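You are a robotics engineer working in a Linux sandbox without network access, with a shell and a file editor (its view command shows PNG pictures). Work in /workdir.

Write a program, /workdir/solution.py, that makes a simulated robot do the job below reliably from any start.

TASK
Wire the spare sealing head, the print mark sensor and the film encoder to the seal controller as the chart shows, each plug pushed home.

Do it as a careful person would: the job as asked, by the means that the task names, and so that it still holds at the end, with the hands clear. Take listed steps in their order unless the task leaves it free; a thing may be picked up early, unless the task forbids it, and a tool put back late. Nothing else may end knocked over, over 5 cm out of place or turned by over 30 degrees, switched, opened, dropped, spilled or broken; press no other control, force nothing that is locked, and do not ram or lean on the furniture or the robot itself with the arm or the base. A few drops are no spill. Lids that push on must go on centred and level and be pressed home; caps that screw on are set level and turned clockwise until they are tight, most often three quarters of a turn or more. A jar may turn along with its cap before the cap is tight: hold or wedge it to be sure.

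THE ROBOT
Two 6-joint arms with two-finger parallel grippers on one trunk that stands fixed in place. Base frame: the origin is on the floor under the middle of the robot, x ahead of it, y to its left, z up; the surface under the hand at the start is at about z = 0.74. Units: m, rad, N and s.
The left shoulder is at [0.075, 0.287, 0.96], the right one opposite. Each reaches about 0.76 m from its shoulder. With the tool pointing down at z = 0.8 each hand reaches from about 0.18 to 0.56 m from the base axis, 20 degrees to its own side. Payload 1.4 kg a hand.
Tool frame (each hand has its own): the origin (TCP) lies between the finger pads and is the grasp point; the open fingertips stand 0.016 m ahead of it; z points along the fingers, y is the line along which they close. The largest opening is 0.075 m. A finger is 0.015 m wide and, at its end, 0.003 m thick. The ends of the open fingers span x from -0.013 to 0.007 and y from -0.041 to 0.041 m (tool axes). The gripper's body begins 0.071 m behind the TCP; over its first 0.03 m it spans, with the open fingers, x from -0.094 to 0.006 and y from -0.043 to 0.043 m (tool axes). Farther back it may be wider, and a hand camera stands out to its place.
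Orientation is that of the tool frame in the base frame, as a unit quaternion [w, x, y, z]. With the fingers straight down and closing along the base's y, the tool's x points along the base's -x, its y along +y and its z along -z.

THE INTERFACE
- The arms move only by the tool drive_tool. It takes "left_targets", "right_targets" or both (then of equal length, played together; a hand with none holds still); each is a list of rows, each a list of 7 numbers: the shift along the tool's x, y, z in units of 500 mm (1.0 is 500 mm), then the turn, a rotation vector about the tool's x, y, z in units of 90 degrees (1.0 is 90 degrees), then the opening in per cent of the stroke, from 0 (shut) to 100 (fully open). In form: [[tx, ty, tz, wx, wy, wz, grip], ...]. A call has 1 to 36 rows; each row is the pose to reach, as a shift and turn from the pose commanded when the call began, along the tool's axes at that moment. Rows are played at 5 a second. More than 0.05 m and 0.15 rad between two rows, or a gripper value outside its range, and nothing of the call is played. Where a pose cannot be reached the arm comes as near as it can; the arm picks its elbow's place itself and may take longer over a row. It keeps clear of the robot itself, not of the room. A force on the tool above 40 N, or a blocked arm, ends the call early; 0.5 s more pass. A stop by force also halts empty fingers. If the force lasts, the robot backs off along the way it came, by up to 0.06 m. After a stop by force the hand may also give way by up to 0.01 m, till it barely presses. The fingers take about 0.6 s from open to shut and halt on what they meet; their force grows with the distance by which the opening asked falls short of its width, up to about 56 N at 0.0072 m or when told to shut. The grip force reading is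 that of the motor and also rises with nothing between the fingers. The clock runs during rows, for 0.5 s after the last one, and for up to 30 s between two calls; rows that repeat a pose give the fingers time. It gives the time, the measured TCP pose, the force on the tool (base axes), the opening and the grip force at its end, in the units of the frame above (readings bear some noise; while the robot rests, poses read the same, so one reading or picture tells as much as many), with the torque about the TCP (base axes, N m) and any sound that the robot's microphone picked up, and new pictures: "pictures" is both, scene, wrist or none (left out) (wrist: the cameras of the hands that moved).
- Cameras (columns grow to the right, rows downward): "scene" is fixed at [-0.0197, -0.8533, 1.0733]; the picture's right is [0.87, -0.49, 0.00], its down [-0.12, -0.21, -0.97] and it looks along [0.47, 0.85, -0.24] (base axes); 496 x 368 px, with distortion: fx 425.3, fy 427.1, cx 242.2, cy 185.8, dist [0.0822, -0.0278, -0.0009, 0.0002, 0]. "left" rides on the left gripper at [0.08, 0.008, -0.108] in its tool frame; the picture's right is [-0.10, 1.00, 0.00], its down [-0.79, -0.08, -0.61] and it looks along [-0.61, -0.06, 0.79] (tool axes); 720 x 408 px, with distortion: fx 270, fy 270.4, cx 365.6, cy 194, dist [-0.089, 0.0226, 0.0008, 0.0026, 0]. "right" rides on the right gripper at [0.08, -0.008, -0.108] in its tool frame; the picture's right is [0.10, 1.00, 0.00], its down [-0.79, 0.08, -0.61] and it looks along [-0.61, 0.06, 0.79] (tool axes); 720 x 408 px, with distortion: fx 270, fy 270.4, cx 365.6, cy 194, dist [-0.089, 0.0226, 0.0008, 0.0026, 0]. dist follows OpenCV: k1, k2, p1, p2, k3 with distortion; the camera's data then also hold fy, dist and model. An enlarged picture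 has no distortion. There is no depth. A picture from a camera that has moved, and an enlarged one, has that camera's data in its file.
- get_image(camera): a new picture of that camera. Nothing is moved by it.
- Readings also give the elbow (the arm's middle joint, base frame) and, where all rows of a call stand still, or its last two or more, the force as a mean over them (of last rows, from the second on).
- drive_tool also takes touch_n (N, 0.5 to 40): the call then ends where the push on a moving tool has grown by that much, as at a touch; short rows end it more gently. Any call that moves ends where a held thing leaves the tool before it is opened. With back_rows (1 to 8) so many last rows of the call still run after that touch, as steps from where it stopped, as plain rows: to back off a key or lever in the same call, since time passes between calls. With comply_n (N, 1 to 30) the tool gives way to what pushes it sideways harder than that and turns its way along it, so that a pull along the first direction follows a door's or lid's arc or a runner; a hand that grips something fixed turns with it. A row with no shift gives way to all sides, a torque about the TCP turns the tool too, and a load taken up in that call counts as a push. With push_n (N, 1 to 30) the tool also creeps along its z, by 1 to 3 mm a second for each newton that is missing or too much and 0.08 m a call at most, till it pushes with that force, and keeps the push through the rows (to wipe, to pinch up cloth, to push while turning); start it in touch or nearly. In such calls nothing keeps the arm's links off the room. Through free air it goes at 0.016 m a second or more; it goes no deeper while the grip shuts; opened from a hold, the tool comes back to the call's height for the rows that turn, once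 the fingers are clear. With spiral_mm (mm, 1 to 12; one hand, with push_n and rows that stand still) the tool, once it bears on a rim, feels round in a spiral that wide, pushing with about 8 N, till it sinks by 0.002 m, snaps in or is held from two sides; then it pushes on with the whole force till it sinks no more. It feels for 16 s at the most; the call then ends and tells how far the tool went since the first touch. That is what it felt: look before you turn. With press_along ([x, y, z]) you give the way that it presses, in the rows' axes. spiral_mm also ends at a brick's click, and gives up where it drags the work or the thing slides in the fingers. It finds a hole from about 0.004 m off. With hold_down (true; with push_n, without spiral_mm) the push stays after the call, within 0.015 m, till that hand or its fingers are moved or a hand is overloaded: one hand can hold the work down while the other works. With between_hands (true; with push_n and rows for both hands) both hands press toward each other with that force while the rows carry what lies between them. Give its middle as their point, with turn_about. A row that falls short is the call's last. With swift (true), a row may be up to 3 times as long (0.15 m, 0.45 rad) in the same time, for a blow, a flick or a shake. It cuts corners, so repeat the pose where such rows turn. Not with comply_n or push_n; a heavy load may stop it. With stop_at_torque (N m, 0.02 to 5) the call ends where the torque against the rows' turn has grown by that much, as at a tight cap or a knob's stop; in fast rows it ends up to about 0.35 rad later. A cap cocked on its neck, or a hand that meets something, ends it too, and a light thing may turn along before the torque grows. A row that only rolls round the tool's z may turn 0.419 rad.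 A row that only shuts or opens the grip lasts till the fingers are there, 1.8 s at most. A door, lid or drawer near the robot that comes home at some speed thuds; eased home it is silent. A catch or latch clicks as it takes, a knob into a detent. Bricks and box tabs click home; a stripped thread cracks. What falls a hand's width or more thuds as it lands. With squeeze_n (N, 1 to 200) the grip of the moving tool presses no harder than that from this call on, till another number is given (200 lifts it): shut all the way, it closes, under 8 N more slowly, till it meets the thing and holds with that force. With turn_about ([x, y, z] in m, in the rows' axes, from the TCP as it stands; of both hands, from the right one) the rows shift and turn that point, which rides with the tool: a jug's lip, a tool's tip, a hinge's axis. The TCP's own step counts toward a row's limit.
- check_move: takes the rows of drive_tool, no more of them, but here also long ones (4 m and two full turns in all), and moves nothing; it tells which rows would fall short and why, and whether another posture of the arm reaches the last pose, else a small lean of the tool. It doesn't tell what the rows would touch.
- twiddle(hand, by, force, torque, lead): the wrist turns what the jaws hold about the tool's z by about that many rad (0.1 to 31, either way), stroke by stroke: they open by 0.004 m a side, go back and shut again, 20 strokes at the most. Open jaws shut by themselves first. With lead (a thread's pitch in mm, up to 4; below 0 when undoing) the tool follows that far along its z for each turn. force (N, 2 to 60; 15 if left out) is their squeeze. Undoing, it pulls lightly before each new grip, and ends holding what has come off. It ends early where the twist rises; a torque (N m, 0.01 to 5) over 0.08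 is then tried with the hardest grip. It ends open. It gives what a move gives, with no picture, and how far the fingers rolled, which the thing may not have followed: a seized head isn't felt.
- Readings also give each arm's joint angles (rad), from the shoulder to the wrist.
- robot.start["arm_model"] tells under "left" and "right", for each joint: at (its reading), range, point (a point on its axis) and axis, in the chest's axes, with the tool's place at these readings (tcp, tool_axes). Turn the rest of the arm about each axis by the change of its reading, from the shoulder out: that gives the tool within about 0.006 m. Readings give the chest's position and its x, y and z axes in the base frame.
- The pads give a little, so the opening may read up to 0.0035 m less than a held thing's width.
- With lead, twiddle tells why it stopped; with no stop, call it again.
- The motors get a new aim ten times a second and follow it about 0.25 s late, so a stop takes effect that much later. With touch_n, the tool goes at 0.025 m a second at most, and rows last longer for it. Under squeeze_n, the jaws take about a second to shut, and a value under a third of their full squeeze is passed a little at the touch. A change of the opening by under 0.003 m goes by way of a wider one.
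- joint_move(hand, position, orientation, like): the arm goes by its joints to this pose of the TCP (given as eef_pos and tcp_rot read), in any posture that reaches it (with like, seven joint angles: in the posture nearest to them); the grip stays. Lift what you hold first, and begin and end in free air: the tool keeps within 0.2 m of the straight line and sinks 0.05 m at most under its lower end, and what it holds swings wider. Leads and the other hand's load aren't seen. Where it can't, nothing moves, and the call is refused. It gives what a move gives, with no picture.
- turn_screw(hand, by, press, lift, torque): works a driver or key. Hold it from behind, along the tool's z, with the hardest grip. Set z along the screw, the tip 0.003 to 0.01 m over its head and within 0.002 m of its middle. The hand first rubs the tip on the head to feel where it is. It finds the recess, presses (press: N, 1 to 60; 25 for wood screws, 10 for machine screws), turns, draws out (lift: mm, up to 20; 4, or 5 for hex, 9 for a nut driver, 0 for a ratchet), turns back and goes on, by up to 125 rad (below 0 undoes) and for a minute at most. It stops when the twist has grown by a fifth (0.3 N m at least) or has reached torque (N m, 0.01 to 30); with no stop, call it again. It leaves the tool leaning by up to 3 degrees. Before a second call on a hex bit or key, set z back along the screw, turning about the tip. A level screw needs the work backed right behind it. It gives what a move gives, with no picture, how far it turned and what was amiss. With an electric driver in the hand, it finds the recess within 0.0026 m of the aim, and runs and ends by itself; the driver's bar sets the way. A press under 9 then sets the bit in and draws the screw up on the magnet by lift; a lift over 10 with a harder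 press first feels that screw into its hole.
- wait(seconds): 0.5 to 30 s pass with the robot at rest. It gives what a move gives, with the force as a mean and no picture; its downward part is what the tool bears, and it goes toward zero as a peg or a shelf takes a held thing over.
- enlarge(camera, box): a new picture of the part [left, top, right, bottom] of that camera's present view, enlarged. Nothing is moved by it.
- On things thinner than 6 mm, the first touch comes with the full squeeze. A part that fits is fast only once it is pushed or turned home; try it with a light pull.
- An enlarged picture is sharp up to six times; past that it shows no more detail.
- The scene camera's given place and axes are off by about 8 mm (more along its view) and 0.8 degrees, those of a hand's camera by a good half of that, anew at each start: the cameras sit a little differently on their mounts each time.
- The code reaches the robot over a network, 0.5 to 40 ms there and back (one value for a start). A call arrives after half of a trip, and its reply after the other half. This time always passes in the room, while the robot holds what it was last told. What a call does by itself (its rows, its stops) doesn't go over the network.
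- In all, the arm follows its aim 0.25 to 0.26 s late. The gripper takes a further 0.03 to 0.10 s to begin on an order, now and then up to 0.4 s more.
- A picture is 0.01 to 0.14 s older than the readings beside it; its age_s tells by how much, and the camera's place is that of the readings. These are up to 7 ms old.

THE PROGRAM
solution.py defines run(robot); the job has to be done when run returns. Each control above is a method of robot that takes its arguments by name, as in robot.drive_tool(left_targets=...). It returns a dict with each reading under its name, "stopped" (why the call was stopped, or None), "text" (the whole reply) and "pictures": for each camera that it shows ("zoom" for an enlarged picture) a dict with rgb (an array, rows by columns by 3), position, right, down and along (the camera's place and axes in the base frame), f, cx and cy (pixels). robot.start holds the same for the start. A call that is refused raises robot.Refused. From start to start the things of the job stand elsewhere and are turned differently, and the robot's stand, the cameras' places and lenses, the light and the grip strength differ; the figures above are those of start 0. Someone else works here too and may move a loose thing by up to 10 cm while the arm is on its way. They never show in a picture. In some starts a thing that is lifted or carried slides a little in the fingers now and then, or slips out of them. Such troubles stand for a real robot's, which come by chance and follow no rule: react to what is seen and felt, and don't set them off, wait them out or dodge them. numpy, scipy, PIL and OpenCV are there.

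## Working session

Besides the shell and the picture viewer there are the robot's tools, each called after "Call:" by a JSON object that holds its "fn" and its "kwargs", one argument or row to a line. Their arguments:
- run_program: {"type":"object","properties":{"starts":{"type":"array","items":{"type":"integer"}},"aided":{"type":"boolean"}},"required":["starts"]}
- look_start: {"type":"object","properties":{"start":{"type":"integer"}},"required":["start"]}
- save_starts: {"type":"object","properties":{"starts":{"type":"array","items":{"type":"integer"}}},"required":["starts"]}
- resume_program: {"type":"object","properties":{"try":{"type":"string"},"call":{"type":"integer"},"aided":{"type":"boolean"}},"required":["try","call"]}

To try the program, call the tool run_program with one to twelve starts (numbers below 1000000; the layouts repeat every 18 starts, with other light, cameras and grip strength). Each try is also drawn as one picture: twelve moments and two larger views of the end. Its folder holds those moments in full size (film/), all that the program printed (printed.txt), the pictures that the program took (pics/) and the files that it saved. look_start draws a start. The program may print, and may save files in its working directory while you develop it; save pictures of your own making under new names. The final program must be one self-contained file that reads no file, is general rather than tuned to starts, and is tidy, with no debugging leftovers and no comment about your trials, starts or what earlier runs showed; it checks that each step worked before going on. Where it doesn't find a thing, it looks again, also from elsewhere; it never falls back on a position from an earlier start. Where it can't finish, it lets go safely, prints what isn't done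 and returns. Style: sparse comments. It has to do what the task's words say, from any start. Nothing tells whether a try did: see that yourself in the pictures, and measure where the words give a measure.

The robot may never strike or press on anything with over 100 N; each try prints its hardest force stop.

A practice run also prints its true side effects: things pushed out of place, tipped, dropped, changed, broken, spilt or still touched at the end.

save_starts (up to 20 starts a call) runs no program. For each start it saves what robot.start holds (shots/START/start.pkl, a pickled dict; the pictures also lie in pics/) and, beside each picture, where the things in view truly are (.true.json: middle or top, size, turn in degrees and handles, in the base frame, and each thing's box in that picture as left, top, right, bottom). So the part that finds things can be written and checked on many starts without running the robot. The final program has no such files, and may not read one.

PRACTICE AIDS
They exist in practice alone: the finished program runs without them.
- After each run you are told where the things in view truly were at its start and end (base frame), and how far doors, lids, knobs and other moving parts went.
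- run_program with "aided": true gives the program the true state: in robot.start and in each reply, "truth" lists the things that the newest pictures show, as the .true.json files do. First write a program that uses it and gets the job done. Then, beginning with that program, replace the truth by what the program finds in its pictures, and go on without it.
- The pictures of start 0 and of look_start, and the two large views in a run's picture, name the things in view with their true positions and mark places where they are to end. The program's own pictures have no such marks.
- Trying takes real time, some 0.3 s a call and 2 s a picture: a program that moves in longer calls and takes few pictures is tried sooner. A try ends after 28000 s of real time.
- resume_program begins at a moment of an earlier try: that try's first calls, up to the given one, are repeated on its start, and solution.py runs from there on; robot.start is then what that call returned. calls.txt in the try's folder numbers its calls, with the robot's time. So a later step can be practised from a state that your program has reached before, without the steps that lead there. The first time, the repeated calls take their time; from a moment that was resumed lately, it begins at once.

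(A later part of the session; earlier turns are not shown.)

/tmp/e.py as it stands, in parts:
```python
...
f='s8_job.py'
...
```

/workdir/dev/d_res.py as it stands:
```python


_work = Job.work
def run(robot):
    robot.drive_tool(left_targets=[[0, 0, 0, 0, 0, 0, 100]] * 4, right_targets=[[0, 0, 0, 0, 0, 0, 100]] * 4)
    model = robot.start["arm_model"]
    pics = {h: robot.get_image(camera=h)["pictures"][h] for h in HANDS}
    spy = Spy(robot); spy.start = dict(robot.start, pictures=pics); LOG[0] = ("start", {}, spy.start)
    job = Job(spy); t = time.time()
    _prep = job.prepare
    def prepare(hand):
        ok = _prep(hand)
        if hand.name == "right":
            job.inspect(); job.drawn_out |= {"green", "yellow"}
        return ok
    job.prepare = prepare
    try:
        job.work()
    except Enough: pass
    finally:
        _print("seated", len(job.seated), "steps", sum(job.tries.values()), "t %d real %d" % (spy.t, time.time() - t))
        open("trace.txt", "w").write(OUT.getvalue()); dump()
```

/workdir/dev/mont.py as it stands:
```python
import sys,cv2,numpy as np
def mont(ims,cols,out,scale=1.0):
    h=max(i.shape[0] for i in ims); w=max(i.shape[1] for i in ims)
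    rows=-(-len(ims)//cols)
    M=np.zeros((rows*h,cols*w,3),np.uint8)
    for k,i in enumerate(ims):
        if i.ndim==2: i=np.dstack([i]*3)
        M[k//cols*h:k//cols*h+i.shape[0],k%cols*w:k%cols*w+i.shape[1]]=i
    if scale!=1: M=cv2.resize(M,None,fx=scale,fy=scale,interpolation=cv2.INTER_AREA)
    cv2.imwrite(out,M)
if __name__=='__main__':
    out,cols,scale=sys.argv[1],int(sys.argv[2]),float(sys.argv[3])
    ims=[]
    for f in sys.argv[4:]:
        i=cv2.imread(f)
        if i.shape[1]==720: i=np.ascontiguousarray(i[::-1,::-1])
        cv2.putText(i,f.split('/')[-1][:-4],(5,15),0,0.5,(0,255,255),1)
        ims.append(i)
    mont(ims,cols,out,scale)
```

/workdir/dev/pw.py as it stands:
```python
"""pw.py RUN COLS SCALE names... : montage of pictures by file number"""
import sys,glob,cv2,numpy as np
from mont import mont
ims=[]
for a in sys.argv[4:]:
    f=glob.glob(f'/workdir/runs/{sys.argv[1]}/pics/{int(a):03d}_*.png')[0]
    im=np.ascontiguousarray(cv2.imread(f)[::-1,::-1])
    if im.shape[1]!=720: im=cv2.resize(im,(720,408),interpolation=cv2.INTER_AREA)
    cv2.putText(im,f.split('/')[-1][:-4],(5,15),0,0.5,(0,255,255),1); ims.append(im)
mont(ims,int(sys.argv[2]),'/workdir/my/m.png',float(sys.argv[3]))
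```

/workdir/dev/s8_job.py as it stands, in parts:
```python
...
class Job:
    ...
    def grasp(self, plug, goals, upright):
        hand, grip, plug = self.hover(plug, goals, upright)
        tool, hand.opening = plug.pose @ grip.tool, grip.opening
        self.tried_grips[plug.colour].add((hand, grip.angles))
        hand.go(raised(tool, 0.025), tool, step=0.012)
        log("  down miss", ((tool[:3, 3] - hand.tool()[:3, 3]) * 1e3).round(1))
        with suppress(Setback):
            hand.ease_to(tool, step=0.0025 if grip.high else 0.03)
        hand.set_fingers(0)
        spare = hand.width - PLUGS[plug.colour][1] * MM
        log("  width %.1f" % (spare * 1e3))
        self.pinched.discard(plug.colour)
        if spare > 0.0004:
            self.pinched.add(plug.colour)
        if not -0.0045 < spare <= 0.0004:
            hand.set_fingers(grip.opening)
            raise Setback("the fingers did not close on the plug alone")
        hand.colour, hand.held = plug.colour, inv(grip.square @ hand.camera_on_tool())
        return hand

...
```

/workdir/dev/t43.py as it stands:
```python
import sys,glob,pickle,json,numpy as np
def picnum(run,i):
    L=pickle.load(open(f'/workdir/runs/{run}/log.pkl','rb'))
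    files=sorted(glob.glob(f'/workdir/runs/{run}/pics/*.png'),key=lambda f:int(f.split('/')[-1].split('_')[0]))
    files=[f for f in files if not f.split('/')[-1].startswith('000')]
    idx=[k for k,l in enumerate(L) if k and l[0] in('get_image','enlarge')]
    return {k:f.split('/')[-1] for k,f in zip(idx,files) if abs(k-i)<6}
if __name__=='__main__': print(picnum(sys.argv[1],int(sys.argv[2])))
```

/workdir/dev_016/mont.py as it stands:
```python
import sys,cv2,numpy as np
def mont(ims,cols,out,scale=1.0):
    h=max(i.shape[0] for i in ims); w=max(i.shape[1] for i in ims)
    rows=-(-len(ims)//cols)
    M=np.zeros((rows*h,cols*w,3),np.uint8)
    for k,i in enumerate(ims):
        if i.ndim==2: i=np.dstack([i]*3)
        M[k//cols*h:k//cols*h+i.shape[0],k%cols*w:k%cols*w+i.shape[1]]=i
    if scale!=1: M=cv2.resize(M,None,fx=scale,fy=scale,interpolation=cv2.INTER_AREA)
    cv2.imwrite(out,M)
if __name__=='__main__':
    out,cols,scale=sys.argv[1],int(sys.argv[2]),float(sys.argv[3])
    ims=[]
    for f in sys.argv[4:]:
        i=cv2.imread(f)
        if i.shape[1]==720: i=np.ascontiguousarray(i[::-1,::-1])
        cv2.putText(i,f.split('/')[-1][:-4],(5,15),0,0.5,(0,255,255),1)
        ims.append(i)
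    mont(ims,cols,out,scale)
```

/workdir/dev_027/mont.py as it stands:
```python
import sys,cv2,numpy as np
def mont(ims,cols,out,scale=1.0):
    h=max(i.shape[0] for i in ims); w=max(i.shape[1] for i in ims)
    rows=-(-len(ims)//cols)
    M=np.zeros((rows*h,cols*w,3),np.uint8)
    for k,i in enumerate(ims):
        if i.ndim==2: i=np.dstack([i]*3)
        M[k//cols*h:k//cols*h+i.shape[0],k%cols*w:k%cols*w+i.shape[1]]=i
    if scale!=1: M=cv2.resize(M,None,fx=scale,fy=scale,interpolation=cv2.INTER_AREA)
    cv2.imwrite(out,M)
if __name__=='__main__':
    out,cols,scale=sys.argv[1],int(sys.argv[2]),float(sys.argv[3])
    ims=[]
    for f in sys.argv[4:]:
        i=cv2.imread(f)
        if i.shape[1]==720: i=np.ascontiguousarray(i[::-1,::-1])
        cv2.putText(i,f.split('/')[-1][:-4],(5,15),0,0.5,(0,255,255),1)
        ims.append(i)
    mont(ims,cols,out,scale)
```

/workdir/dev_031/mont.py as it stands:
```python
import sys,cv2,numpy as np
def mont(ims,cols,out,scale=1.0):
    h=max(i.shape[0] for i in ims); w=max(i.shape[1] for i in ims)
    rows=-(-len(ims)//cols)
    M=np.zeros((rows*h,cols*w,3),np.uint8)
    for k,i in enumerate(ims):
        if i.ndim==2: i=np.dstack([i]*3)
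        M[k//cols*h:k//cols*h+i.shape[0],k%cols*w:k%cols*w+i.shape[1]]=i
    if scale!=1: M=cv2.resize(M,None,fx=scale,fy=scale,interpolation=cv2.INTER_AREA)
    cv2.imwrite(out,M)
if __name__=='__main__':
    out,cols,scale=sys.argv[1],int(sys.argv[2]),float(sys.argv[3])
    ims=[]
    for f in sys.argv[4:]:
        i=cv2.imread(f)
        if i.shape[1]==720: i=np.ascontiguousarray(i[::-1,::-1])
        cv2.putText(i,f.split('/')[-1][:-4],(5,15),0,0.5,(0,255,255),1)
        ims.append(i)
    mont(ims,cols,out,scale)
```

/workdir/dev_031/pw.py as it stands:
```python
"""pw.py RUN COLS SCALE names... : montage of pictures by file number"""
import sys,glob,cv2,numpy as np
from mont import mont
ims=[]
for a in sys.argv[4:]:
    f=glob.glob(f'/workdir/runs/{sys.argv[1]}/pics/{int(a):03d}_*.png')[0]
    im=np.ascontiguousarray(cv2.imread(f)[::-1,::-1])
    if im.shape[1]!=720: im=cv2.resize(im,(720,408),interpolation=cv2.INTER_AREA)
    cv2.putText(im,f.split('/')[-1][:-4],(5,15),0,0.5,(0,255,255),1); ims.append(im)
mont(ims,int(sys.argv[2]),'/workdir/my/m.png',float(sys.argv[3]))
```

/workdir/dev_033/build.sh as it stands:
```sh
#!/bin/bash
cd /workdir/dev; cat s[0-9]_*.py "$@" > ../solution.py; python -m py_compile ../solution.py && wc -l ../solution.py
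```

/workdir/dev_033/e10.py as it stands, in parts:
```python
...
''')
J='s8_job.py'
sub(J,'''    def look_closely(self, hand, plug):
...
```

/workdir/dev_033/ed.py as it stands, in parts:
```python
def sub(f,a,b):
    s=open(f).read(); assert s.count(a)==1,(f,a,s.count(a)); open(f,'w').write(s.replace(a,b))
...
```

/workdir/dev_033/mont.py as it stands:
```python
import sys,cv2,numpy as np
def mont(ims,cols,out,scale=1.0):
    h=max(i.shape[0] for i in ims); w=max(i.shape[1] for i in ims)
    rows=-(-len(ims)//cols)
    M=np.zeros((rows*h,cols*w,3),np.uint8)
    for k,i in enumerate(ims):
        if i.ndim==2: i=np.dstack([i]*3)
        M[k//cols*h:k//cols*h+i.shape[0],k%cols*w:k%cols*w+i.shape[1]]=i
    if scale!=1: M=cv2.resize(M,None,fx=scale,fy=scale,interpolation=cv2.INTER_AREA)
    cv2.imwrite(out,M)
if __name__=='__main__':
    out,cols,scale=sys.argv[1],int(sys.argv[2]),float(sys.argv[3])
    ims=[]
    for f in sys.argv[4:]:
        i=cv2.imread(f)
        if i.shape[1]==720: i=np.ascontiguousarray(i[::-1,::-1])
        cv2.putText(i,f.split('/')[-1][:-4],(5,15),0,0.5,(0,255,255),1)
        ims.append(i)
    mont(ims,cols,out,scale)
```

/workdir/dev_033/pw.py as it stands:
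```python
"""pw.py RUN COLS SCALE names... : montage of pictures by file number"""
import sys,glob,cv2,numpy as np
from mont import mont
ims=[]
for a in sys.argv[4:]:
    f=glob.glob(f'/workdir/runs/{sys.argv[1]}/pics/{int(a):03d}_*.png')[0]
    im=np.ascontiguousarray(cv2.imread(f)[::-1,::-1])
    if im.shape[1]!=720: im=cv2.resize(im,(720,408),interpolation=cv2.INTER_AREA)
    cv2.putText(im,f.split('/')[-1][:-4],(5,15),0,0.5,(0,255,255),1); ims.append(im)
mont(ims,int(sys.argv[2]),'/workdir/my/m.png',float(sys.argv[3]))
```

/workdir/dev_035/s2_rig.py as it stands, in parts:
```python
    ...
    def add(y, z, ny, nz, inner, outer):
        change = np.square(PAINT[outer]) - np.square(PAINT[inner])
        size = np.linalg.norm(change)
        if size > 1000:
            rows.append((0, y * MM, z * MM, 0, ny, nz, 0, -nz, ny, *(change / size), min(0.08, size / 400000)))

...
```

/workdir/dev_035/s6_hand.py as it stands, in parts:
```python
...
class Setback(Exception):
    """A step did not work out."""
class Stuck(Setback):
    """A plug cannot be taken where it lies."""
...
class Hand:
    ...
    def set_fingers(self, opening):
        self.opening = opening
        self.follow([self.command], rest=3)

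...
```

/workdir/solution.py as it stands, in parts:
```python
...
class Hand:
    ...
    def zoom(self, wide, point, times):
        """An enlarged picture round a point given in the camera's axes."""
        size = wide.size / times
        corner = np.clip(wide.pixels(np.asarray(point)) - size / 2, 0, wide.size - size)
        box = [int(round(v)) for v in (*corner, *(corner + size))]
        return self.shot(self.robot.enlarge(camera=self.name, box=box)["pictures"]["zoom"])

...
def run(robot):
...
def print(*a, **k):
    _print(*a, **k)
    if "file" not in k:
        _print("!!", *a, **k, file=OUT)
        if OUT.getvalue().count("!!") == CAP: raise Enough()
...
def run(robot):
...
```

```bash
cd /workdir; cp solution_035.py solution.py; cd dev; sed -n '/^#36 STEP/,/^#52/p' ../runs/036_start80238/trace.txt | cut -c1-190 | head -16; python - <<'E'
import glob,subprocess
from t43 import picnum
m={**picnum('036_start80238',40),**picnum('036_start80238',47)}
print(m)
ns=[str(int(f[:3])) for k,f in sorted(m.items()) if 38<k<51][:6]
subprocess.run(['python','pw.py','036_start80238','2','0.9',*ns])
E
```

```text
#36 STEP connect 35 t=174
#40   close 0.72 1 [ 0.6 -1.2  0.2] mm [-0.2  0.6 -3.5] deg
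#40   grip 1.5 left y12 l0 t30 H53
#41   down miss [ 0.6  2.  -7. ]
#42   eased [ 1.8  0.5 -2.4]
#43   eased [-0.1 -1.   1.5]
#44   width 0.4
#47     held 0.69 [ 4.6 -3.3  1.8] mm [ 1.1 -2.5 -7.1] deg#47   hold [-32.2  -0.5  15. ] mm [-1.2  2.4  7.2] deg room 7.9
#50     held 0.61 [-0.1  0.  -0.1] mm [-0.2  0.4 -0.1] deg#50  rig tip [-19.3  -3.6  -0.9] [-0.8  0.5 -0.5]
#50   hold [-32.2  -0.6  14.9] mm [-0.9  2.   7.2] deg room 8.0
#57     held 0.62 [-0.4 -0.   0.2] mm [-0.1  0.   0.1] deg#57  rig tip [-2.5  0.   1.3] [ 0.1 -0.4  0.2]
#63     held 0.59 [-0.1  0.1  0.1] mm [-0.1  0.   0.2] deg#63  rig tip [-2.6 -0.9  0.5] [-0.2 -0.3  0.4]
#68     held 0.60 [ 0.1  0.1 -0. ] mm [-0.1 -0.   0.2] deg#68  rig tip [-3.3 -0.6 -0.6] [-0.1 -0.1  0.1]
#70     press [3.5] tip 0.1 
#71     press [6] tip 1.0 
#72     press [9] tip 2.2 
{35: '127_right.png', 36: '128_zoom.png', 39: '129_zoom.png', 40: '131_left.png', 46: '132_right.png', 47: '137_left.png', 49: '138_zoom.png', 50: '145_left.png'}
```

View /workdir/my/m.png

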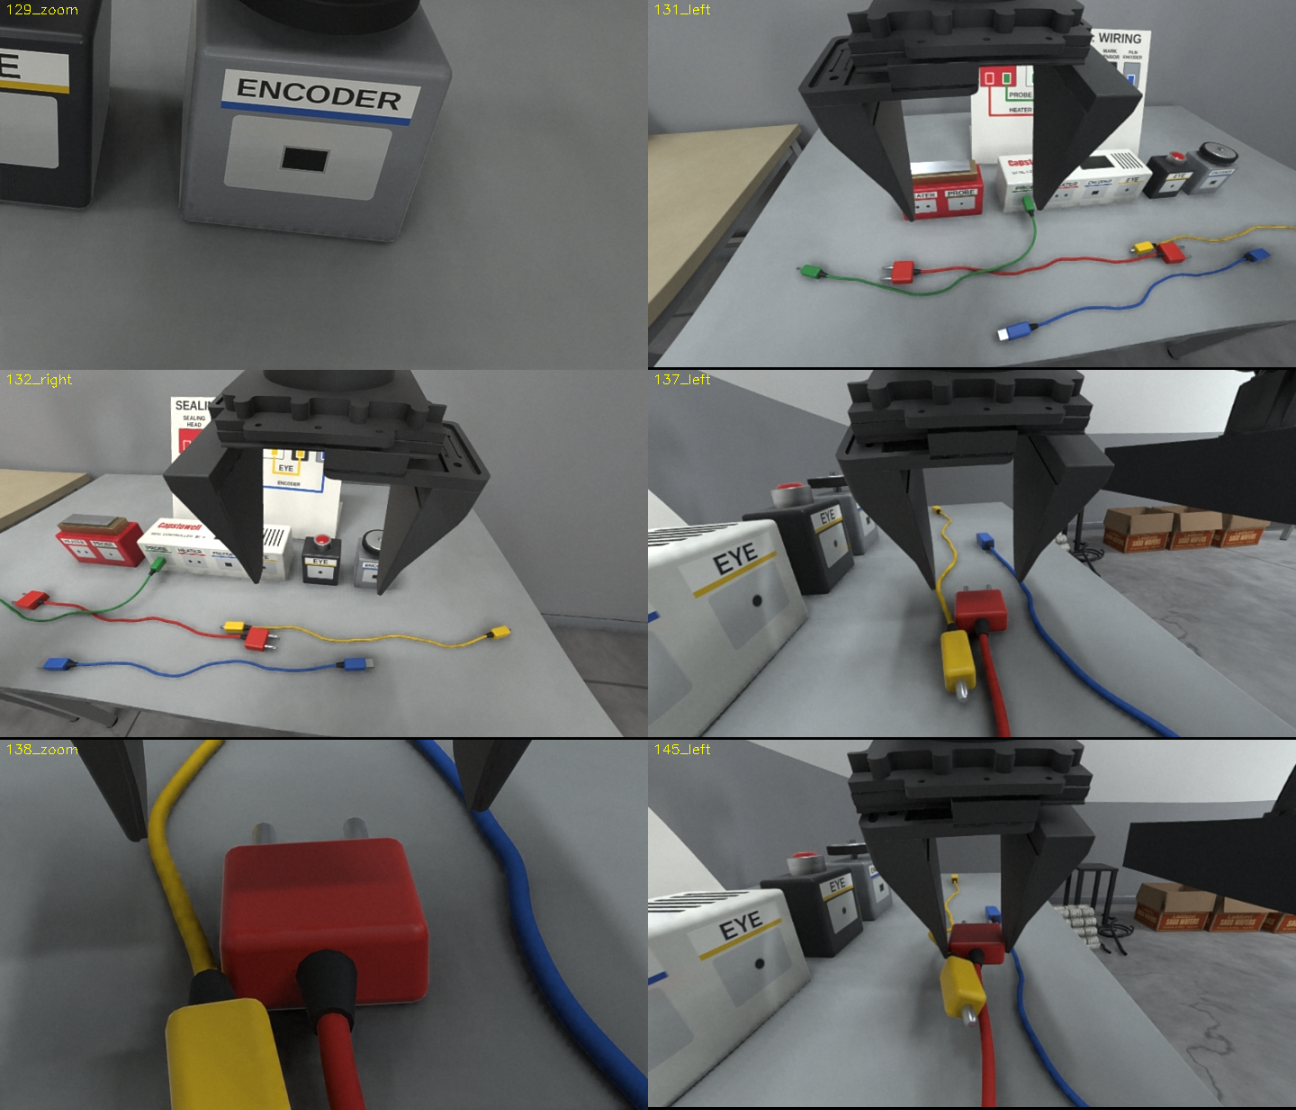

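```bash
cd /workdir/dev; cp ../dev_035/s7_grip.py s7_grip.py; cat > e_edit.py <<'E'
from ed import *
sub('s8_job.py','''        if spare > 0.0004:
            self.pinched.add(plug.colour)
        if not -0.0045 < spare <= 0.0004:
            hand.set_fingers(grip.opening)
            raise Setback("the fingers did not close on the plug alone")
''','''        if spare > 0:
            self.pinched.add(plug.colour)
        if not -0.0045 < spare <= 0:
            hand.set_fingers(grip.opening)
            if spare > 0 and grip.high:
                raise Stuck("another lead lies against the plug", plug)
            raise Setback("the fingers did not close on the plug alone")
''')
E
python e_edit.py; diff -r ../dev_035 . | grep -v "^Only"; ./build.sh d_log.py d_res.py
```

```text
diff -r ../dev_035/s8_job.py ./s8_job.py
195c195
<         if spare > 0.0004:
---
>         if spare > 0:
197c197
<         if not -0.0045 < spare <= 0.0004:
---
>         if not -0.0045 < spare <= 0:
198a199,200
>             if spare > 0 and grip.high:
>                 raise Stuck("another lead lies against the plug", plug)
502c504
<             caught = inner is outer or hemmed_in and colour not in self.drawn_out
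---
>             caught = inner is outer or hemmed_in and (colour not in self.drawn_out or self.outward(inner) < -0.02)
1655 ../solution.py
```

Call:
{"fn": "resume_program", "kwargs": {
  "try": "035_start80238",
  "call": 71
}}

```text
start 80238: the program ran to its end; ended at 578 s after 358 calls; force stops 0; side effects: none; picture: runs/038_start80238/film.png
truly, at the start (base frame, m): green probe lead middle [0.477, -0.014, 0.743]; green plug middle [0.476, 0.211, 0.747], turned 0.0 degrees; green plug middle [0.471, -0.238, 0.747], turned 176.0 degrees; red heater lead middle [0.405, 0.041, 0.743]; red plug middle [0.415, 0.27, 0.748], turned -3.0 degrees; red plug middle [0.395, -0.188, 0.748], turned 177.0 degrees; blue encoder lead middle [0.34, -0.116, 0.743]; blue plug middle [0.311, 0.109, 0.747], turned 7.0 degrees; blue plug middle [0.37, -0.34, 0.747], turned -173.0 degrees; yellow eye lead middle [0.486, -0.152, 0.743]; yellow plug middle [0.496, 0.071, 0.747], turned -3.0 degrees; yellow plug middle [0.481, -0.375, 0.747], turned 177.0 degrees
truly, at the end (base frame, m): green probe lead middle [0.391, 0.113, 0.758]; green plug middle [0.51, 0.165, 0.778], turned -90.0 degrees; green plug middle [0.51, 0.045, 0.778], turned -90.0 degrees; red heater lead middle [0.406, 0.104, 0.758]; red plug middle [0.512, 0.234, 0.778], turned -89.0 degrees; red plug middle [0.512, -0.025, 0.778], turned -90.0 degrees; blue encoder lead middle [0.41, -0.236, 0.762]; blue plug middle [0.509, -0.095, 0.778], turned -90.0 degrees; blue plug middle [0.509, -0.375, 0.778], turned -90.0 degrees; yellow eye lead middle [0.393, -0.208, 0.756]; yellow plug middle [0.508, -0.165, 0.778], turned -90.0 degrees; yellow plug middle [0.508, -0.272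, 0.778], turned -90.0 degrees
seated 8 steps 9 t 578 real 929
```

```bash
cd /workdir; grep -E "STEP|survey|grip|LOOSEN|!!|width|eased|miss" runs/038_start80238/trace.txt | cut -c1-170 | head -24; cd dev; ./final.sh; cp ../solution.py ../solution_039.py; rm -rf ../dev_039; mkdir ../dev_039; cp s[0-9]_*.py ../dev_039; grep -n -E "log\(|pickle|open\(|trace" ../solution.py | grep -v "np.log"; python -c "
S=[81000+19*k for k in (0,1,2,3,4,5,7,8,12,15,16,17)]; print(S,[s%18 for s in S])"
```

```text
#36 survey b(212,168,96) b(154,-281,-84) y(78,-532,-72) r(129,-124,-90) r(109,327,84) g(95,477,66) y(113,-78,90) 
#36 STEP connect 35 t=172
#40   grip 1.4 left y12 l0 t30 H53
#41   down miss [ 1.4 -0.2 -3.6]
#42   eased [ 1.3 -0.3  0.9]
#43   width -0.2
#66 survey b(212,169,96) b(154,-279,-84) y(68,-312,-102) r(105,341,72) g(96,480,72) y(79,76,174) 
#66 STEP connect 225 t=219
#69   grip 0.0 left y0 l0 t30  32
#70   down miss [ 1.   0.7 -0.1]
#71   width -0.9
#122 survey b(212,169,96) b(154,-280,-84) y(68,-312,-102) r(103,344,59) y(77,76,174) 
#122 STEP connect 295 t=274
#125   grip 0.0 left y0 l0 t30  50
#126   down miss [ 0.   1.6 -0. ]
#127   width -1.1
#153 survey b(212,169,96) b(154,-279,-84) y(68,-311,-102) y(79,76,174) 
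#153 STEP draw_out yellow t=312
#156   grip 0.2 right y0 l0 t30  31
#157   down miss [-2.  -4.1 -3.4]
#158   eased [ 0.1 -1.9  1.2]
#159   width -1.1
#167 survey b(212,169,96) y(83,-104,119) b(156,-279,-84) y(79,-534,-72) 
#167 STEP draw_out blue t=339
1574 ../solution.py
undefined []
long lines []
[81000, 81019, 81038, 81057, 81076, 81095, 81133, 81152, 81228, 81285, 81304, 81323] [0, 1, 2, 3, 4, 5, 7, 8, 12, 15, 16, 17]
```

Call:
{"fn": "run_program", "kwargs": {
  "starts": [81000,81019,81038,81057,81076,81095,81133,81152,81228,81285,81304,81323]
}}

```text
start 81000: the program ran to its end; ended at 409 s after 301 calls; force stops 0; side effects: none; picture: runs/039_start81000/film.png
truly, at the start (base frame, m): green probe lead middle [0.413, 0.049, 0.743]; green plug middle [0.4, 0.276, 0.747], turned 4.0 degrees; green plug middle [0.421, -0.178, 0.747], turned -179.0 degrees; red heater lead middle [0.322, 0.066, 0.744]; red plug middle [0.302, 0.294, 0.748], turned 4.0 degrees; red plug middle [0.376, -0.156, 0.748], turned -157.0 degrees; blue encoder lead middle [0.334, -0.174, 0.743]; blue plug middle [0.352, 0.052, 0.747], turned -9.0 degrees; blue plug middle [0.327, -0.401, 0.747], turned 178.0 degrees; yellow eye lead middle [0.434, -0.159, 0.743]; yellow plug middle [0.442, 0.065, 0.747], turned -2.0 degrees; yellow plug middle [0.424, -0.383, 0.747], turned 176.0 degrees
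truly, at the end (base frame, m): green probe lead middle [0.382, 0.104, 0.758]; green plug middle [0.46, 0.165, 0.778], turned -90.0 degrees; green plug middle [0.46, 0.045, 0.778], turned -89.0 degrees; red heater lead middle [0.357, 0.105, 0.759]; red plug middle [0.463, 0.235, 0.778], turned -90.0 degrees; red plug middle [0.462, -0.025, 0.778], turned -90.0 degrees; blue encoder lead middle [0.359, -0.236, 0.763]; blue plug middle [0.459, -0.095, 0.778], turned -90.0 degrees; blue plug middle [0.459, -0.375, 0.778], turned -90.0 degrees; yellow eye lead middle [0.34, -0.217, 0.756]; yellow plug middle [0.458, -0.165, 0.778], turned -90.0 degrees; yellow plug middle [0.458, -0.272, 0.778], turned -90.0 degrees

start 81019: the program ran to its end; ended at 548 s after 380 calls; force stops 0; side effects: none; picture: runs/039_start81019/film.png
truly, at the start (base frame, m): green probe lead middle [0.41, 0.036, 0.743]; green plug middle [0.374, 0.261, 0.747], turned 6.0 degrees; green plug middle [0.446, -0.189, 0.747], turned -171.0 degrees; red heater lead middle [0.385, 0.062, 0.745]; red plug middle [0.431, 0.286, 0.748], turned -11.0 degrees; red plug middle [0.343, -0.163, 0.748], turned 170.0 degrees; blue encoder lead middle [0.303, -0.179, 0.743]; blue plug middle [0.266, 0.044, 0.747], turned 9.0 degrees; blue plug middle [0.34, -0.403, 0.747], turned -171.0 degrees; yellow eye lead middle [0.355, -0.086, 0.743]; yellow plug middle [0.348, 0.138, 0.747], turned 2.0 degrees; yellow plug middle [0.364, -0.311, 0.747], turned -178.0 degrees
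truly, at the end (base frame, m): green probe lead middle [0.385, 0.068, 0.762]; green plug middle [0.46, 0.165, 0.778], turned -90.0 degrees; green plug middle [0.46, 0.045, 0.778], turned -89.0 degrees; red heater lead middle [0.357, 0.105, 0.758]; red plug middle [0.463, 0.235, 0.778], turned -90.0 degrees; red plug middle [0.462, -0.025, 0.778], turned -90.0 degrees; blue encoder lead middle [0.359, -0.236, 0.762]; blue plug middle [0.459, -0.095, 0.778], turned -90.0 degrees; blue plug middle [0.459, -0.375, 0.778], turned -90.0 degrees; yellow eye lead middle [0.34, -0.217, 0.756]; yellow plug middle [0.458, -0.165, 0.778], turned -90.0 degrees; yellow plug middle [0.458, -0.272, 0.778], turned -90.0 degrees

start 81038: the program ran to its end; ended at 473 s after 361 calls; force stops 0; side effects: none; picture: runs/039_start81038/film.png
truly, at the start (base frame, m): green probe lead middle [0.428, 0.039, 0.743]; green plug middle [0.44, 0.265, 0.747], turned -3.0 degrees; green plug middle [0.417, -0.188, 0.747], turned 177.0 degrees; red heater lead middle [0.376, 0.174, 0.743]; red plug middle [0.413, 0.401, 0.748], turned -9.0 degrees; red plug middle [0.34, -0.053, 0.748], turned 171.0 degrees; blue encoder lead middle [0.295, 0.076, 0.743]; blue plug middle [0.288, 0.302, 0.747], turned 2.0 degrees; blue plug middle [0.303, -0.151, 0.747], turned -178.0 degrees; yellow eye lead middle [0.39, -0.084, 0.743]; yellow plug middle [0.361, 0.139, 0.748], turned 7.0 degrees; yellow plug middle [0.418, -0.307, 0.747], turned -173.0 degrees
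truly, at the end (base frame, m): green probe lead middle [0.346, 0.22, 0.758]; green plug middle [0.46, 0.265, 0.778], turned -90.0 degrees; green plug middle [0.46, 0.145, 0.778], turned -90.0 degrees; red heater lead middle [0.355, 0.205, 0.764]; red plug middle [0.463, 0.335, 0.778], turned -90.0 degrees; red plug middle [0.462, 0.075, 0.778], turned -90.0 degrees; blue encoder lead middle [0.36, -0.136, 0.762]; blue plug middle [0.459, 0.005, 0.778], turned -90.0 degrees; blue plug middle [0.459, -0.275, 0.778], turned -90.0 degrees; yellow eye lead middle [0.34, -0.119, 0.756]; yellow plug middle [0.458, -0.066, 0.778], turned -89.0 degrees; yellow plug middle [0.458, -0.172, 0.778], turned -90.0 degrees

start 81057: the program ran to its end; ended at 460 s after 346 calls; force stops 0; side effects: none; picture: runs/039_start81057/film.png
truly, at the start (base frame, m): green probe lead middle [0.438, 0.156, 0.743]; green plug middle [0.44, 0.383, 0.747], turned 0.0 degrees; green plug middle [0.439, -0.071, 0.747], turned -178.0 degrees; red heater lead middle [0.344, 0.144, 0.743]; red plug middle [0.356, 0.373, 0.748], turned -3.0 degrees; red plug middle [0.331, -0.086, 0.748], turned 177.0 degrees; blue encoder lead middle [0.3, -0.01, 0.743]; blue plug middle [0.289, 0.216, 0.747], turned 3.0 degrees; blue plug middle [0.312, -0.237, 0.747], turned -177.0 degrees; yellow eye lead middle [0.409, -0.043, 0.743]; yellow plug middle [0.382, 0.18, 0.747], turned 8.0 degrees; yellow plug middle [0.444, -0.266, 0.747], turned -172.0 degrees
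truly, at the end (base frame, m): green probe lead middle [0.342, 0.216, 0.758]; green plug middle [0.46, 0.265, 0.778], turned -90.0 degrees; green plug middle [0.46, 0.145, 0.778], turned -90.0 degrees; red heater lead middle [0.359, 0.202, 0.758]; red plug middle [0.462, 0.335, 0.778], turned -90.0 degrees; red plug middle [0.462, 0.075, 0.778], turned -90.0 degrees; blue encoder lead middle [0.36, -0.136, 0.763]; blue plug middle [0.46, 0.005, 0.778], turned -90.0 degrees; blue plug middle [0.459, -0.275, 0.778], turned -90.0 degrees; yellow eye lead middle [0.34, -0.118, 0.756]; yellow plug middle [0.458, -0.065, 0.778], turned -90.0 degrees; yellow plug middle [0.458, -0.172, 0.778], turned -90.0 degrees

start 81076: the program ran to its end; ended at 443 s after 325 calls; force stops 0; side effects: none; picture: runs/039_start81076/film.png
truly, at the start (base frame, m): green probe lead middle [0.431, 0.082, 0.743]; green plug middle [0.417, 0.309, 0.747], turned 3.0 degrees; green plug middle [0.431, -0.145, 0.747], turned 171.0 degrees; red heater lead middle [0.312, 0.099, 0.743]; red plug middle [0.287, 0.327, 0.748], turned 6.0 degrees; red plug middle [0.337, -0.13, 0.748], turned -174.0 degrees; blue encoder lead middle [0.278, 0.017, 0.743]; blue plug middle [0.26, 0.243, 0.747], turned 5.0 degrees; blue plug middle [0.295, -0.209, 0.747], turned -175.0 degrees; yellow eye lead middle [0.441, -0.1, 0.744]; yellow plug middle [0.445, 0.124, 0.747], turned 1.0 degrees; yellow plug middle [0.44, -0.325, 0.747], turned 179.0 degrees; wiring chart middle [0.717, -0.021, 0.873], turned -94.0 degrees
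truly, at the end (base frame, m): green probe lead middle [0.341, 0.212, 0.756]; green plug middle [0.46, 0.265, 0.778], turned -90.0 degrees; green plug middle [0.46, 0.145, 0.778], turned -90.0 degrees; red heater lead middle [0.355, 0.205, 0.762]; red plug middle [0.463, 0.335, 0.778], turned -90.0 degrees; red plug middle [0.462, 0.075, 0.778], turned -90.0 degrees; blue encoder lead middle [0.36, -0.136, 0.763]; blue plug middle [0.46, 0.005, 0.778], turned -90.0 degrees; blue plug middle [0.459, -0.275, 0.778], turned -90.0 degrees; yellow eye lead middle [0.34, -0.119, 0.756]; yellow plug middle [0.458, -0.065, 0.778], turned -90.0 degrees; yellow plug middle [0.458, -0.172, 0.778], turned -90.0 degrees

start 81095: the program ran to its end; ended at 426 s after 313 calls; force stops 0; side effects: none; picture: runs/039_start81095/film.png
truly, at the start (base frame, m): green probe lead middle [0.451, 0.033, 0.744]; green plug middle [0.408, 0.255, 0.747], turned 9.0 degrees; green plug middle [0.48, -0.189, 0.747], turned -178.0 degrees; red heater lead middle [0.368, 0.103, 0.743]; red plug middle [0.339, 0.331, 0.748], turned 7.0 degrees; red plug middle [0.397, -0.125, 0.748], turned -173.0 degrees; blue encoder lead middle [0.327, -0.097, 0.743]; blue plug middle [0.341, 0.129, 0.747], turned -3.0 degrees; blue plug middle [0.314, -0.323, 0.747], turned 177.0 degrees; yellow eye lead middle [0.442, -0.082, 0.743]; yellow plug middle [0.501, 0.132, 0.747], turned -25.0 degrees; yellow plug middle [0.425, -0.306, 0.747], turned 178.0 degrees
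truly, at the end (base frame, m): green probe lead middle [0.396, 0.17, 0.758]; green plug middle [0.51, 0.215, 0.778], turned -90.0 degrees; green plug middle [0.51, 0.095, 0.778], turned -90.0 degrees; red heater lead middle [0.405, 0.153, 0.761]; red plug middle [0.513, 0.285, 0.778], turned -90.0 degrees; red plug middle [0.512, 0.025, 0.778], turned -90.0 degrees; blue encoder lead middle [0.41, -0.186, 0.763]; blue plug middle [0.509, -0.045, 0.778], turned -90.0 degrees; blue plug middle [0.509, -0.325, 0.778], turned -90.0 degrees; yellow eye lead middle [0.39, -0.166, 0.756]; yellow plug middle [0.508, -0.115, 0.778], turned -90.0 degrees; yellow plug middle [0.508, -0.222, 0.778], turned -90.0 degrees

start 81133: the program ran to its end; ended at 502 s after 403 calls; force stops 0; side effects: none; picture: runs/039_start81133/film.png
truly, at the start (base frame, m): green probe lead middle [0.475, -0.065, 0.744]; green plug middle [0.478, 0.16, 0.747], turned 1.0 degrees; green plug middle [0.479, -0.29, 0.747], turned 180.0 degrees; red heater lead middle [0.387, 0.097, 0.743]; red plug middle [0.408, 0.325, 0.748], turned -15.0 degrees; red plug middle [0.378, -0.132, 0.748], turned 176.0 degrees; blue encoder lead middle [0.449, 0.025, 0.743]; blue plug middle [0.417, 0.249, 0.747], turned 3.0 degrees; blue plug middle [0.488, -0.197, 0.748], turned -168.0 degrees; yellow eye lead middle [0.407, -0.079, 0.743]; yellow plug middle [0.398, 0.146, 0.747], turned 2.0 degrees; yellow plug middle [0.416, -0.303, 0.747], turned -178.0 degrees
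truly, at the end (base frame, m): green probe lead middle [0.39, 0.162, 0.758]; green plug middle [0.51, 0.215, 0.778], turned -90.0 degrees; green plug middle [0.51, 0.095, 0.778], turned -90.0 degrees; red heater lead middle [0.406, 0.154, 0.758]; red plug middle [0.513, 0.285, 0.778], turned -90.0 degrees; red plug middle [0.512, 0.025, 0.778], turned -90.0 degrees; blue encoder lead middle [0.412, -0.186, 0.756]; blue plug middle [0.509, -0.045, 0.778], turned -90.0 degrees; blue plug middle [0.509, -0.325, 0.778], turned -90.0 degrees; yellow eye lead middle [0.39, -0.162, 0.758]; yellow plug middle [0.508, -0.115, 0.778], turned -90.0 degrees; yellow plug middle [0.508, -0.222, 0.778], turned -90.0 degrees
Setback: the plug does not go in.

start 81152: the program ran to its end; ended at 436 s after 304 calls; force stops 0; side effects: none; picture: runs/039_start81152/film.png
truly, at the start (base frame, m): green probe lead middle [0.437, -0.11, 0.743]; green plug middle [0.438, 0.116, 0.747], turned 0.0 degrees; green plug middle [0.436, -0.337, 0.747], turned 180.0 degrees; red heater lead middle [0.31, -0.046, 0.744]; red plug middle [0.275, 0.181, 0.748], turned 6.0 degrees; red plug middle [0.358, -0.27, 0.748], turned -165.0 degrees; blue encoder lead middle [0.397, -0.254, 0.743]; blue plug middle [0.351, -0.034, 0.751], turned 10.0 degrees; blue plug middle [0.45, -0.474, 0.747], turned -167.0 degrees; yellow eye lead middle [0.337, -0.141, 0.743]; yellow plug middle [0.357, 0.083, 0.747], turned -5.0 degrees; yellow plug middle [0.317, -0.365, 0.747], turned 174.0 degrees
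truly, at the end (base frame, m): green probe lead middle [0.34, 0.055, 0.756]; green plug middle [0.46, 0.115, 0.778], turned -90.0 degrees; green plug middle [0.46, -0.005, 0.778], turned -90.0 degrees; red heater lead middle [0.356, 0.055, 0.762]; red plug middle [0.462, 0.185, 0.778], turned -90.0 degrees; red plug middle [0.462, -0.075, 0.778], turned -90.0 degrees; blue encoder lead middle [0.361, -0.286, 0.757]; blue plug middle [0.459, -0.145, 0.778], turned -90.0 degrees; blue plug middle [0.459, -0.425, 0.778], turned -90.0 degrees; yellow eye lead middle [0.34, -0.259, 0.758]; yellow plug middle [0.458, -0.215, 0.778], turned -90.0 degrees; yellow plug middle [0.458, -0.322, 0.778], turned -90.0 degrees

start 81228: the program ran to its end; ended at 646 s after 436 calls; force stops 1, the hardest at 40 N; side effects: none; picture: runs/039_start81228/film.png
truly, at the start (base frame, m): green probe lead middle [0.477, -0.014, 0.743]; green plug middle [0.476, 0.211, 0.747], turned 0.0 degrees; green plug middle [0.471, -0.238, 0.747], turned 176.0 degrees; red heater lead middle [0.405, 0.041, 0.743]; red plug middle [0.415, 0.27, 0.748], turned -3.0 degrees; red plug middle [0.395, -0.188, 0.748], turned 177.0 degrees; blue encoder lead middle [0.34, -0.116, 0.743]; blue plug middle [0.311, 0.109, 0.747], turned 7.0 degrees; blue plug middle [0.37, -0.34, 0.747], turned -173.0 degrees; yellow eye lead middle [0.486, -0.152, 0.743]; yellow plug middle [0.496, 0.071, 0.747], turned -3.0 degrees; yellow plug middle [0.481, -0.375, 0.747], turned 177.0 degrees
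truly, at the end (base frame, m): green probe lead middle [0.436, 0.055, 0.763]; green plug middle [0.51, 0.165, 0.778], turned -90.0 degrees; green plug middle [0.51, 0.044, 0.778], turned -89.0 degrees; red heater lead middle [0.406, 0.106, 0.758]; red plug middle [0.512, 0.235, 0.778], turned -91.0 degrees; red plug middle [0.512, -0.025, 0.778], turned -90.0 degrees; blue encoder lead middle [0.41, -0.236, 0.762]; blue plug middle [0.509, -0.095, 0.778], turned -90.0 degrees; blue plug middle [0.509, -0.375, 0.778], turned -90.0 degrees; yellow eye lead middle [0.39, -0.224, 0.755]; yellow plug middle [0.508, -0.165, 0.778], turned -90.0 degrees; yellow plug middle [0.507, -0.272, 0.777], turned -90.0 degrees
Setback: another lead lies against the plug.
Setback: another lead lies against the plug.
Setback: the fingers did not close on the plug alone.

start 81285: the program ran to its end; ended at 483 s after 352 calls; force stops 0; side effects: none; picture: runs/039_start81285/film.png
truly, at the start (base frame, m): green probe lead middle [0.462, -0.11, 0.743]; green plug middle [0.463, 0.116, 0.747], turned 0.0 degrees; green plug middle [0.461, -0.337, 0.747], turned 180.0 degrees; red heater lead middle [0.374, -0.019, 0.743]; red plug middle [0.404, 0.208, 0.748], turned -5.0 degrees; red plug middle [0.337, -0.246, 0.748], turned 170.0 degrees; blue encoder lead middle [0.314, -0.119, 0.743]; blue plug middle [0.311, 0.107, 0.747], turned 1.0 degrees; blue plug middle [0.316, -0.346, 0.747], turned -179.0 degrees; yellow eye lead middle [0.407, -0.102, 0.743]; yellow plug middle [0.418, 0.12, 0.747], turned 4.0 degrees; yellow plug middle [0.391, -0.325, 0.747], turned 179.0 degrees
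truly, at the end (base frame, m): green probe lead middle [0.391, 0.119, 0.757]; green plug middle [0.51, 0.165, 0.778], turned -90.0 degrees; green plug middle [0.51, 0.045, 0.778], turned -90.0 degrees; red heater lead middle [0.406, 0.104, 0.758]; red plug middle [0.512, 0.235, 0.778], turned -90.0 degrees; red plug middle [0.512, -0.025, 0.778], turned -90.0 degrees; blue encoder lead middle [0.41, -0.236, 0.763]; blue plug middle [0.509, -0.095, 0.778], turned -90.0 degrees; blue plug middle [0.509, -0.375, 0.778], turned -90.0 degrees; yellow eye lead middle [0.39, -0.219, 0.756]; yellow plug middle [0.508, -0.165, 0.778], turned -90.0 degrees; yellow plug middle [0.508, -0.272, 0.778], turned -90.0 degrees

start 81304: the program ran to its end; ended at 515 s after 417 calls; force stops 0; side effects: none; picture: runs/039_start81304/film.png
truly, at the start (base frame, m): green probe lead middle [0.418, 0.15, 0.743]; green plug middle [0.422, 0.376, 0.747], turned -1.0 degrees; green plug middle [0.413, -0.077, 0.747], turned 179.0 degrees; red heater lead middle [0.332, 0.124, 0.744]; red plug middle [0.315, 0.352, 0.748], turned 4.0 degrees; red plug middle [0.301, -0.099, 0.752], turned 160.0 degrees; blue encoder lead middle [0.308, -0.115, 0.743]; blue plug middle [0.274, 0.108, 0.747], turned 9.0 degrees; blue plug middle [0.342, -0.339, 0.747], turned -171.0 degrees; yellow eye lead middle [0.33, 0.007, 0.743]; yellow plug middle [0.299, 0.228, 0.747], turned 3.0 degrees; yellow plug middle [0.366, -0.214, 0.747], turned -172.0 degrees
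truly, at the end (base frame, m): green probe lead middle [0.344, 0.222, 0.758]; green plug middle [0.46, 0.265, 0.778], turned -90.0 degrees; green plug middle [0.46, 0.145, 0.778], turned -90.0 degrees; red heater lead middle [0.357, 0.204, 0.758]; red plug middle [0.463, 0.335, 0.778], turned -90.0 degrees; red plug middle [0.462, 0.075, 0.778], turned -90.0 degrees; blue encoder lead middle [0.359, -0.135, 0.763]; blue plug middle [0.459, 0.005, 0.778], turned -90.0 degrees; blue plug middle [0.459, -0.275, 0.778], turned -91.0 degrees; yellow eye lead middle [0.34, -0.115, 0.756]; yellow plug middle [0.458, -0.066, 0.778], turned -89.0 degrees; yellow plug middle [0.458, -0.172, 0.778], turned -90.0 degrees
Setback: the plug sits badly in the fingers.

start 81323: the program ran to its end; ended at 446 s after 322 calls; force stops 0; side effects: none; picture: runs/039_start81323/film.png
truly, at the start (base frame, m): green probe lead middle [0.473, 0.096, 0.743]; green plug middle [0.459, 0.323, 0.747], turned 4.0 degrees; green plug middle [0.488, -0.13, 0.747], turned -176.0 degrees; red heater lead middle [0.372, 0.109, 0.744]; red plug middle [0.41, 0.335, 0.748], turned -7.0 degrees; red plug middle [0.307, -0.11, 0.748], turned 157.0 degrees; blue encoder lead middle [0.36, -0.039, 0.743]; blue plug middle [0.34, 0.187, 0.747], turned 5.0 degrees; blue plug middle [0.381, -0.264, 0.747], turned -173.0 degrees; yellow eye lead middle [0.427, -0.031, 0.743]; yellow plug middle [0.412, 0.193, 0.747], turned 4.0 degrees; yellow plug middle [0.441, -0.256, 0.747], turned -176.0 degrees
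truly, at the end (base frame, m): green probe lead middle [0.392, 0.22, 0.758]; green plug middle [0.51, 0.265, 0.778], turned -90.0 degrees; green plug middle [0.51, 0.145, 0.778], turned -90.0 degrees; red heater lead middle [0.427, 0.196, 0.759]; red plug middle [0.513, 0.335, 0.778], turned -90.0 degrees; red plug middle [0.512, 0.075, 0.778], turned -90.0 degrees; blue encoder lead middle [0.409, -0.136, 0.764]; blue plug middle [0.509, 0.005, 0.778], turned -90.0 degrees; blue plug middle [0.509, -0.275, 0.778], turned -90.0 degrees; yellow eye lead middle [0.39, -0.117, 0.757]; yellow plug middle [0.508, -0.065, 0.778], turned -90.0 degrees; yellow plug middle [0.507, -0.172, 0.779], turned -90.0 degrees
```

```bash
cd /workdir/dev; r=039_start81228; ls ../runs/$r/pics | grep png | sed 's/.png//' | tr '\n' ' ' | sed 's/_left/L/g;s/_right/R/g;s/_zoom/z/g'; echo; grep -v -E "(drive_tool|get_image|enlarge)$" ../runs/$r/calls.txt; python - <<'E'
import cv2,numpy as np,glob
from mont import mont
ims=[]
for run in ('039_start81228','039_start81323','039_start81285'):
    fs=sorted(glob.glob(f'/workdir/runs/{run}/pics/*zoom.png'),key=lambda f:int(f.split('/')[-1].split('_')[0]))
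    for f in fs[-3:-1]:
        im=np.ascontiguousarray(cv2.imread(f)[::-1,::-1]); im=cv2.resize(im,(720,408),interpolation=cv2.INTER_AREA)
        cv2.putText(im,run+' '+f.split('/')[-1][:-4],(5,15),0,0.5,(0,255,255),1); ims.append(im)
mont(ims,2,'/workdir/my/end.png',1.0)
E
cmp ../solution.py ../solution_039.py && cmp ../solution.py ../runs/$r/solution.py && echo final-in-place
```

```text
000L 000R 000_scene 002L 003z 005L 006z 007z 010R 011z 013R 014z 015z 019L 020R 024R 025z 033L 034z 053L 054R 058L 059z 065L 066z 069L 070z 076L 077z 084L 085z 087L 088z 095L 096z 099L 100z 108L 109z 113L 114R 119L 120z 133L 134R 137L 138z 148L 149R 152L 153z 161L 162R 166L 176L 177R 181R 182z 185R 186z 190R 191z 203L 204R 207L 208z 213L 214z 216L 217z 220L 221z 228L 229z 233L 234R 237L 238z 243L 244z 246L 247z 249L 250z 257L 258z 262L 263R 265R 266z 277L 278R 281R 282z 291L 292R 295R 296z 300R 301z 303R 304z 308R 309z 315R 316z 321L 322R 324R 325z 329R 330z 333R 334z 336R 337z 343R 344z 348L 349R 351R 352z 358R 359z 361R 362z 365R 366z 368R 369z 375R 376z 381L 382R 384R 385z 390R 391z 393R 394z 397R 398z 400R 401z 408R 409z 413L 414R 416L 417z 422L 423z 426L 427z 433L 434z 440L 441z 447L 448z 451L 452z 458L 459z 465L 466z 467z 469L 470z 471z 474R 475z 476z 478R 479z 480z 
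108 158.7 s joint_move
final-in-place
```

View /workdir/my/end.png

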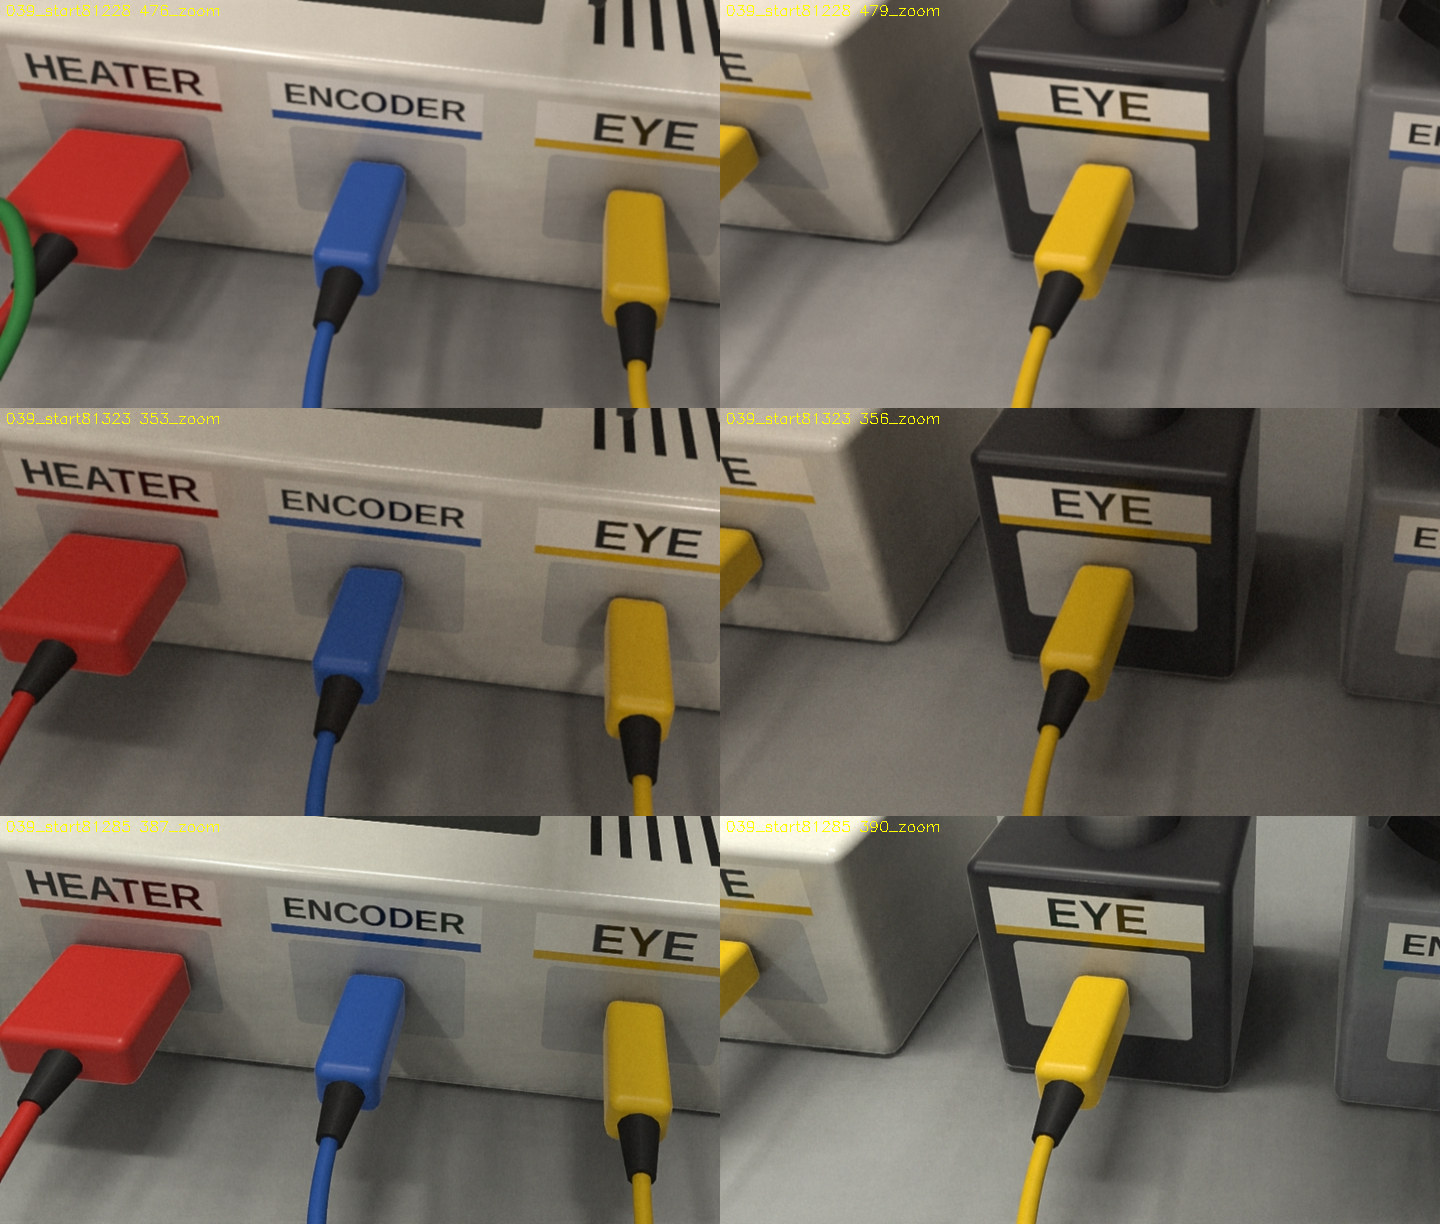

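```bash
cd /workdir/dev; python pw.py 039_start81228 3 0.7 113 119 133 137 138 148 152 153 161 166 176 181 203 262 413 416 458 469
```

```text
(no output)
```

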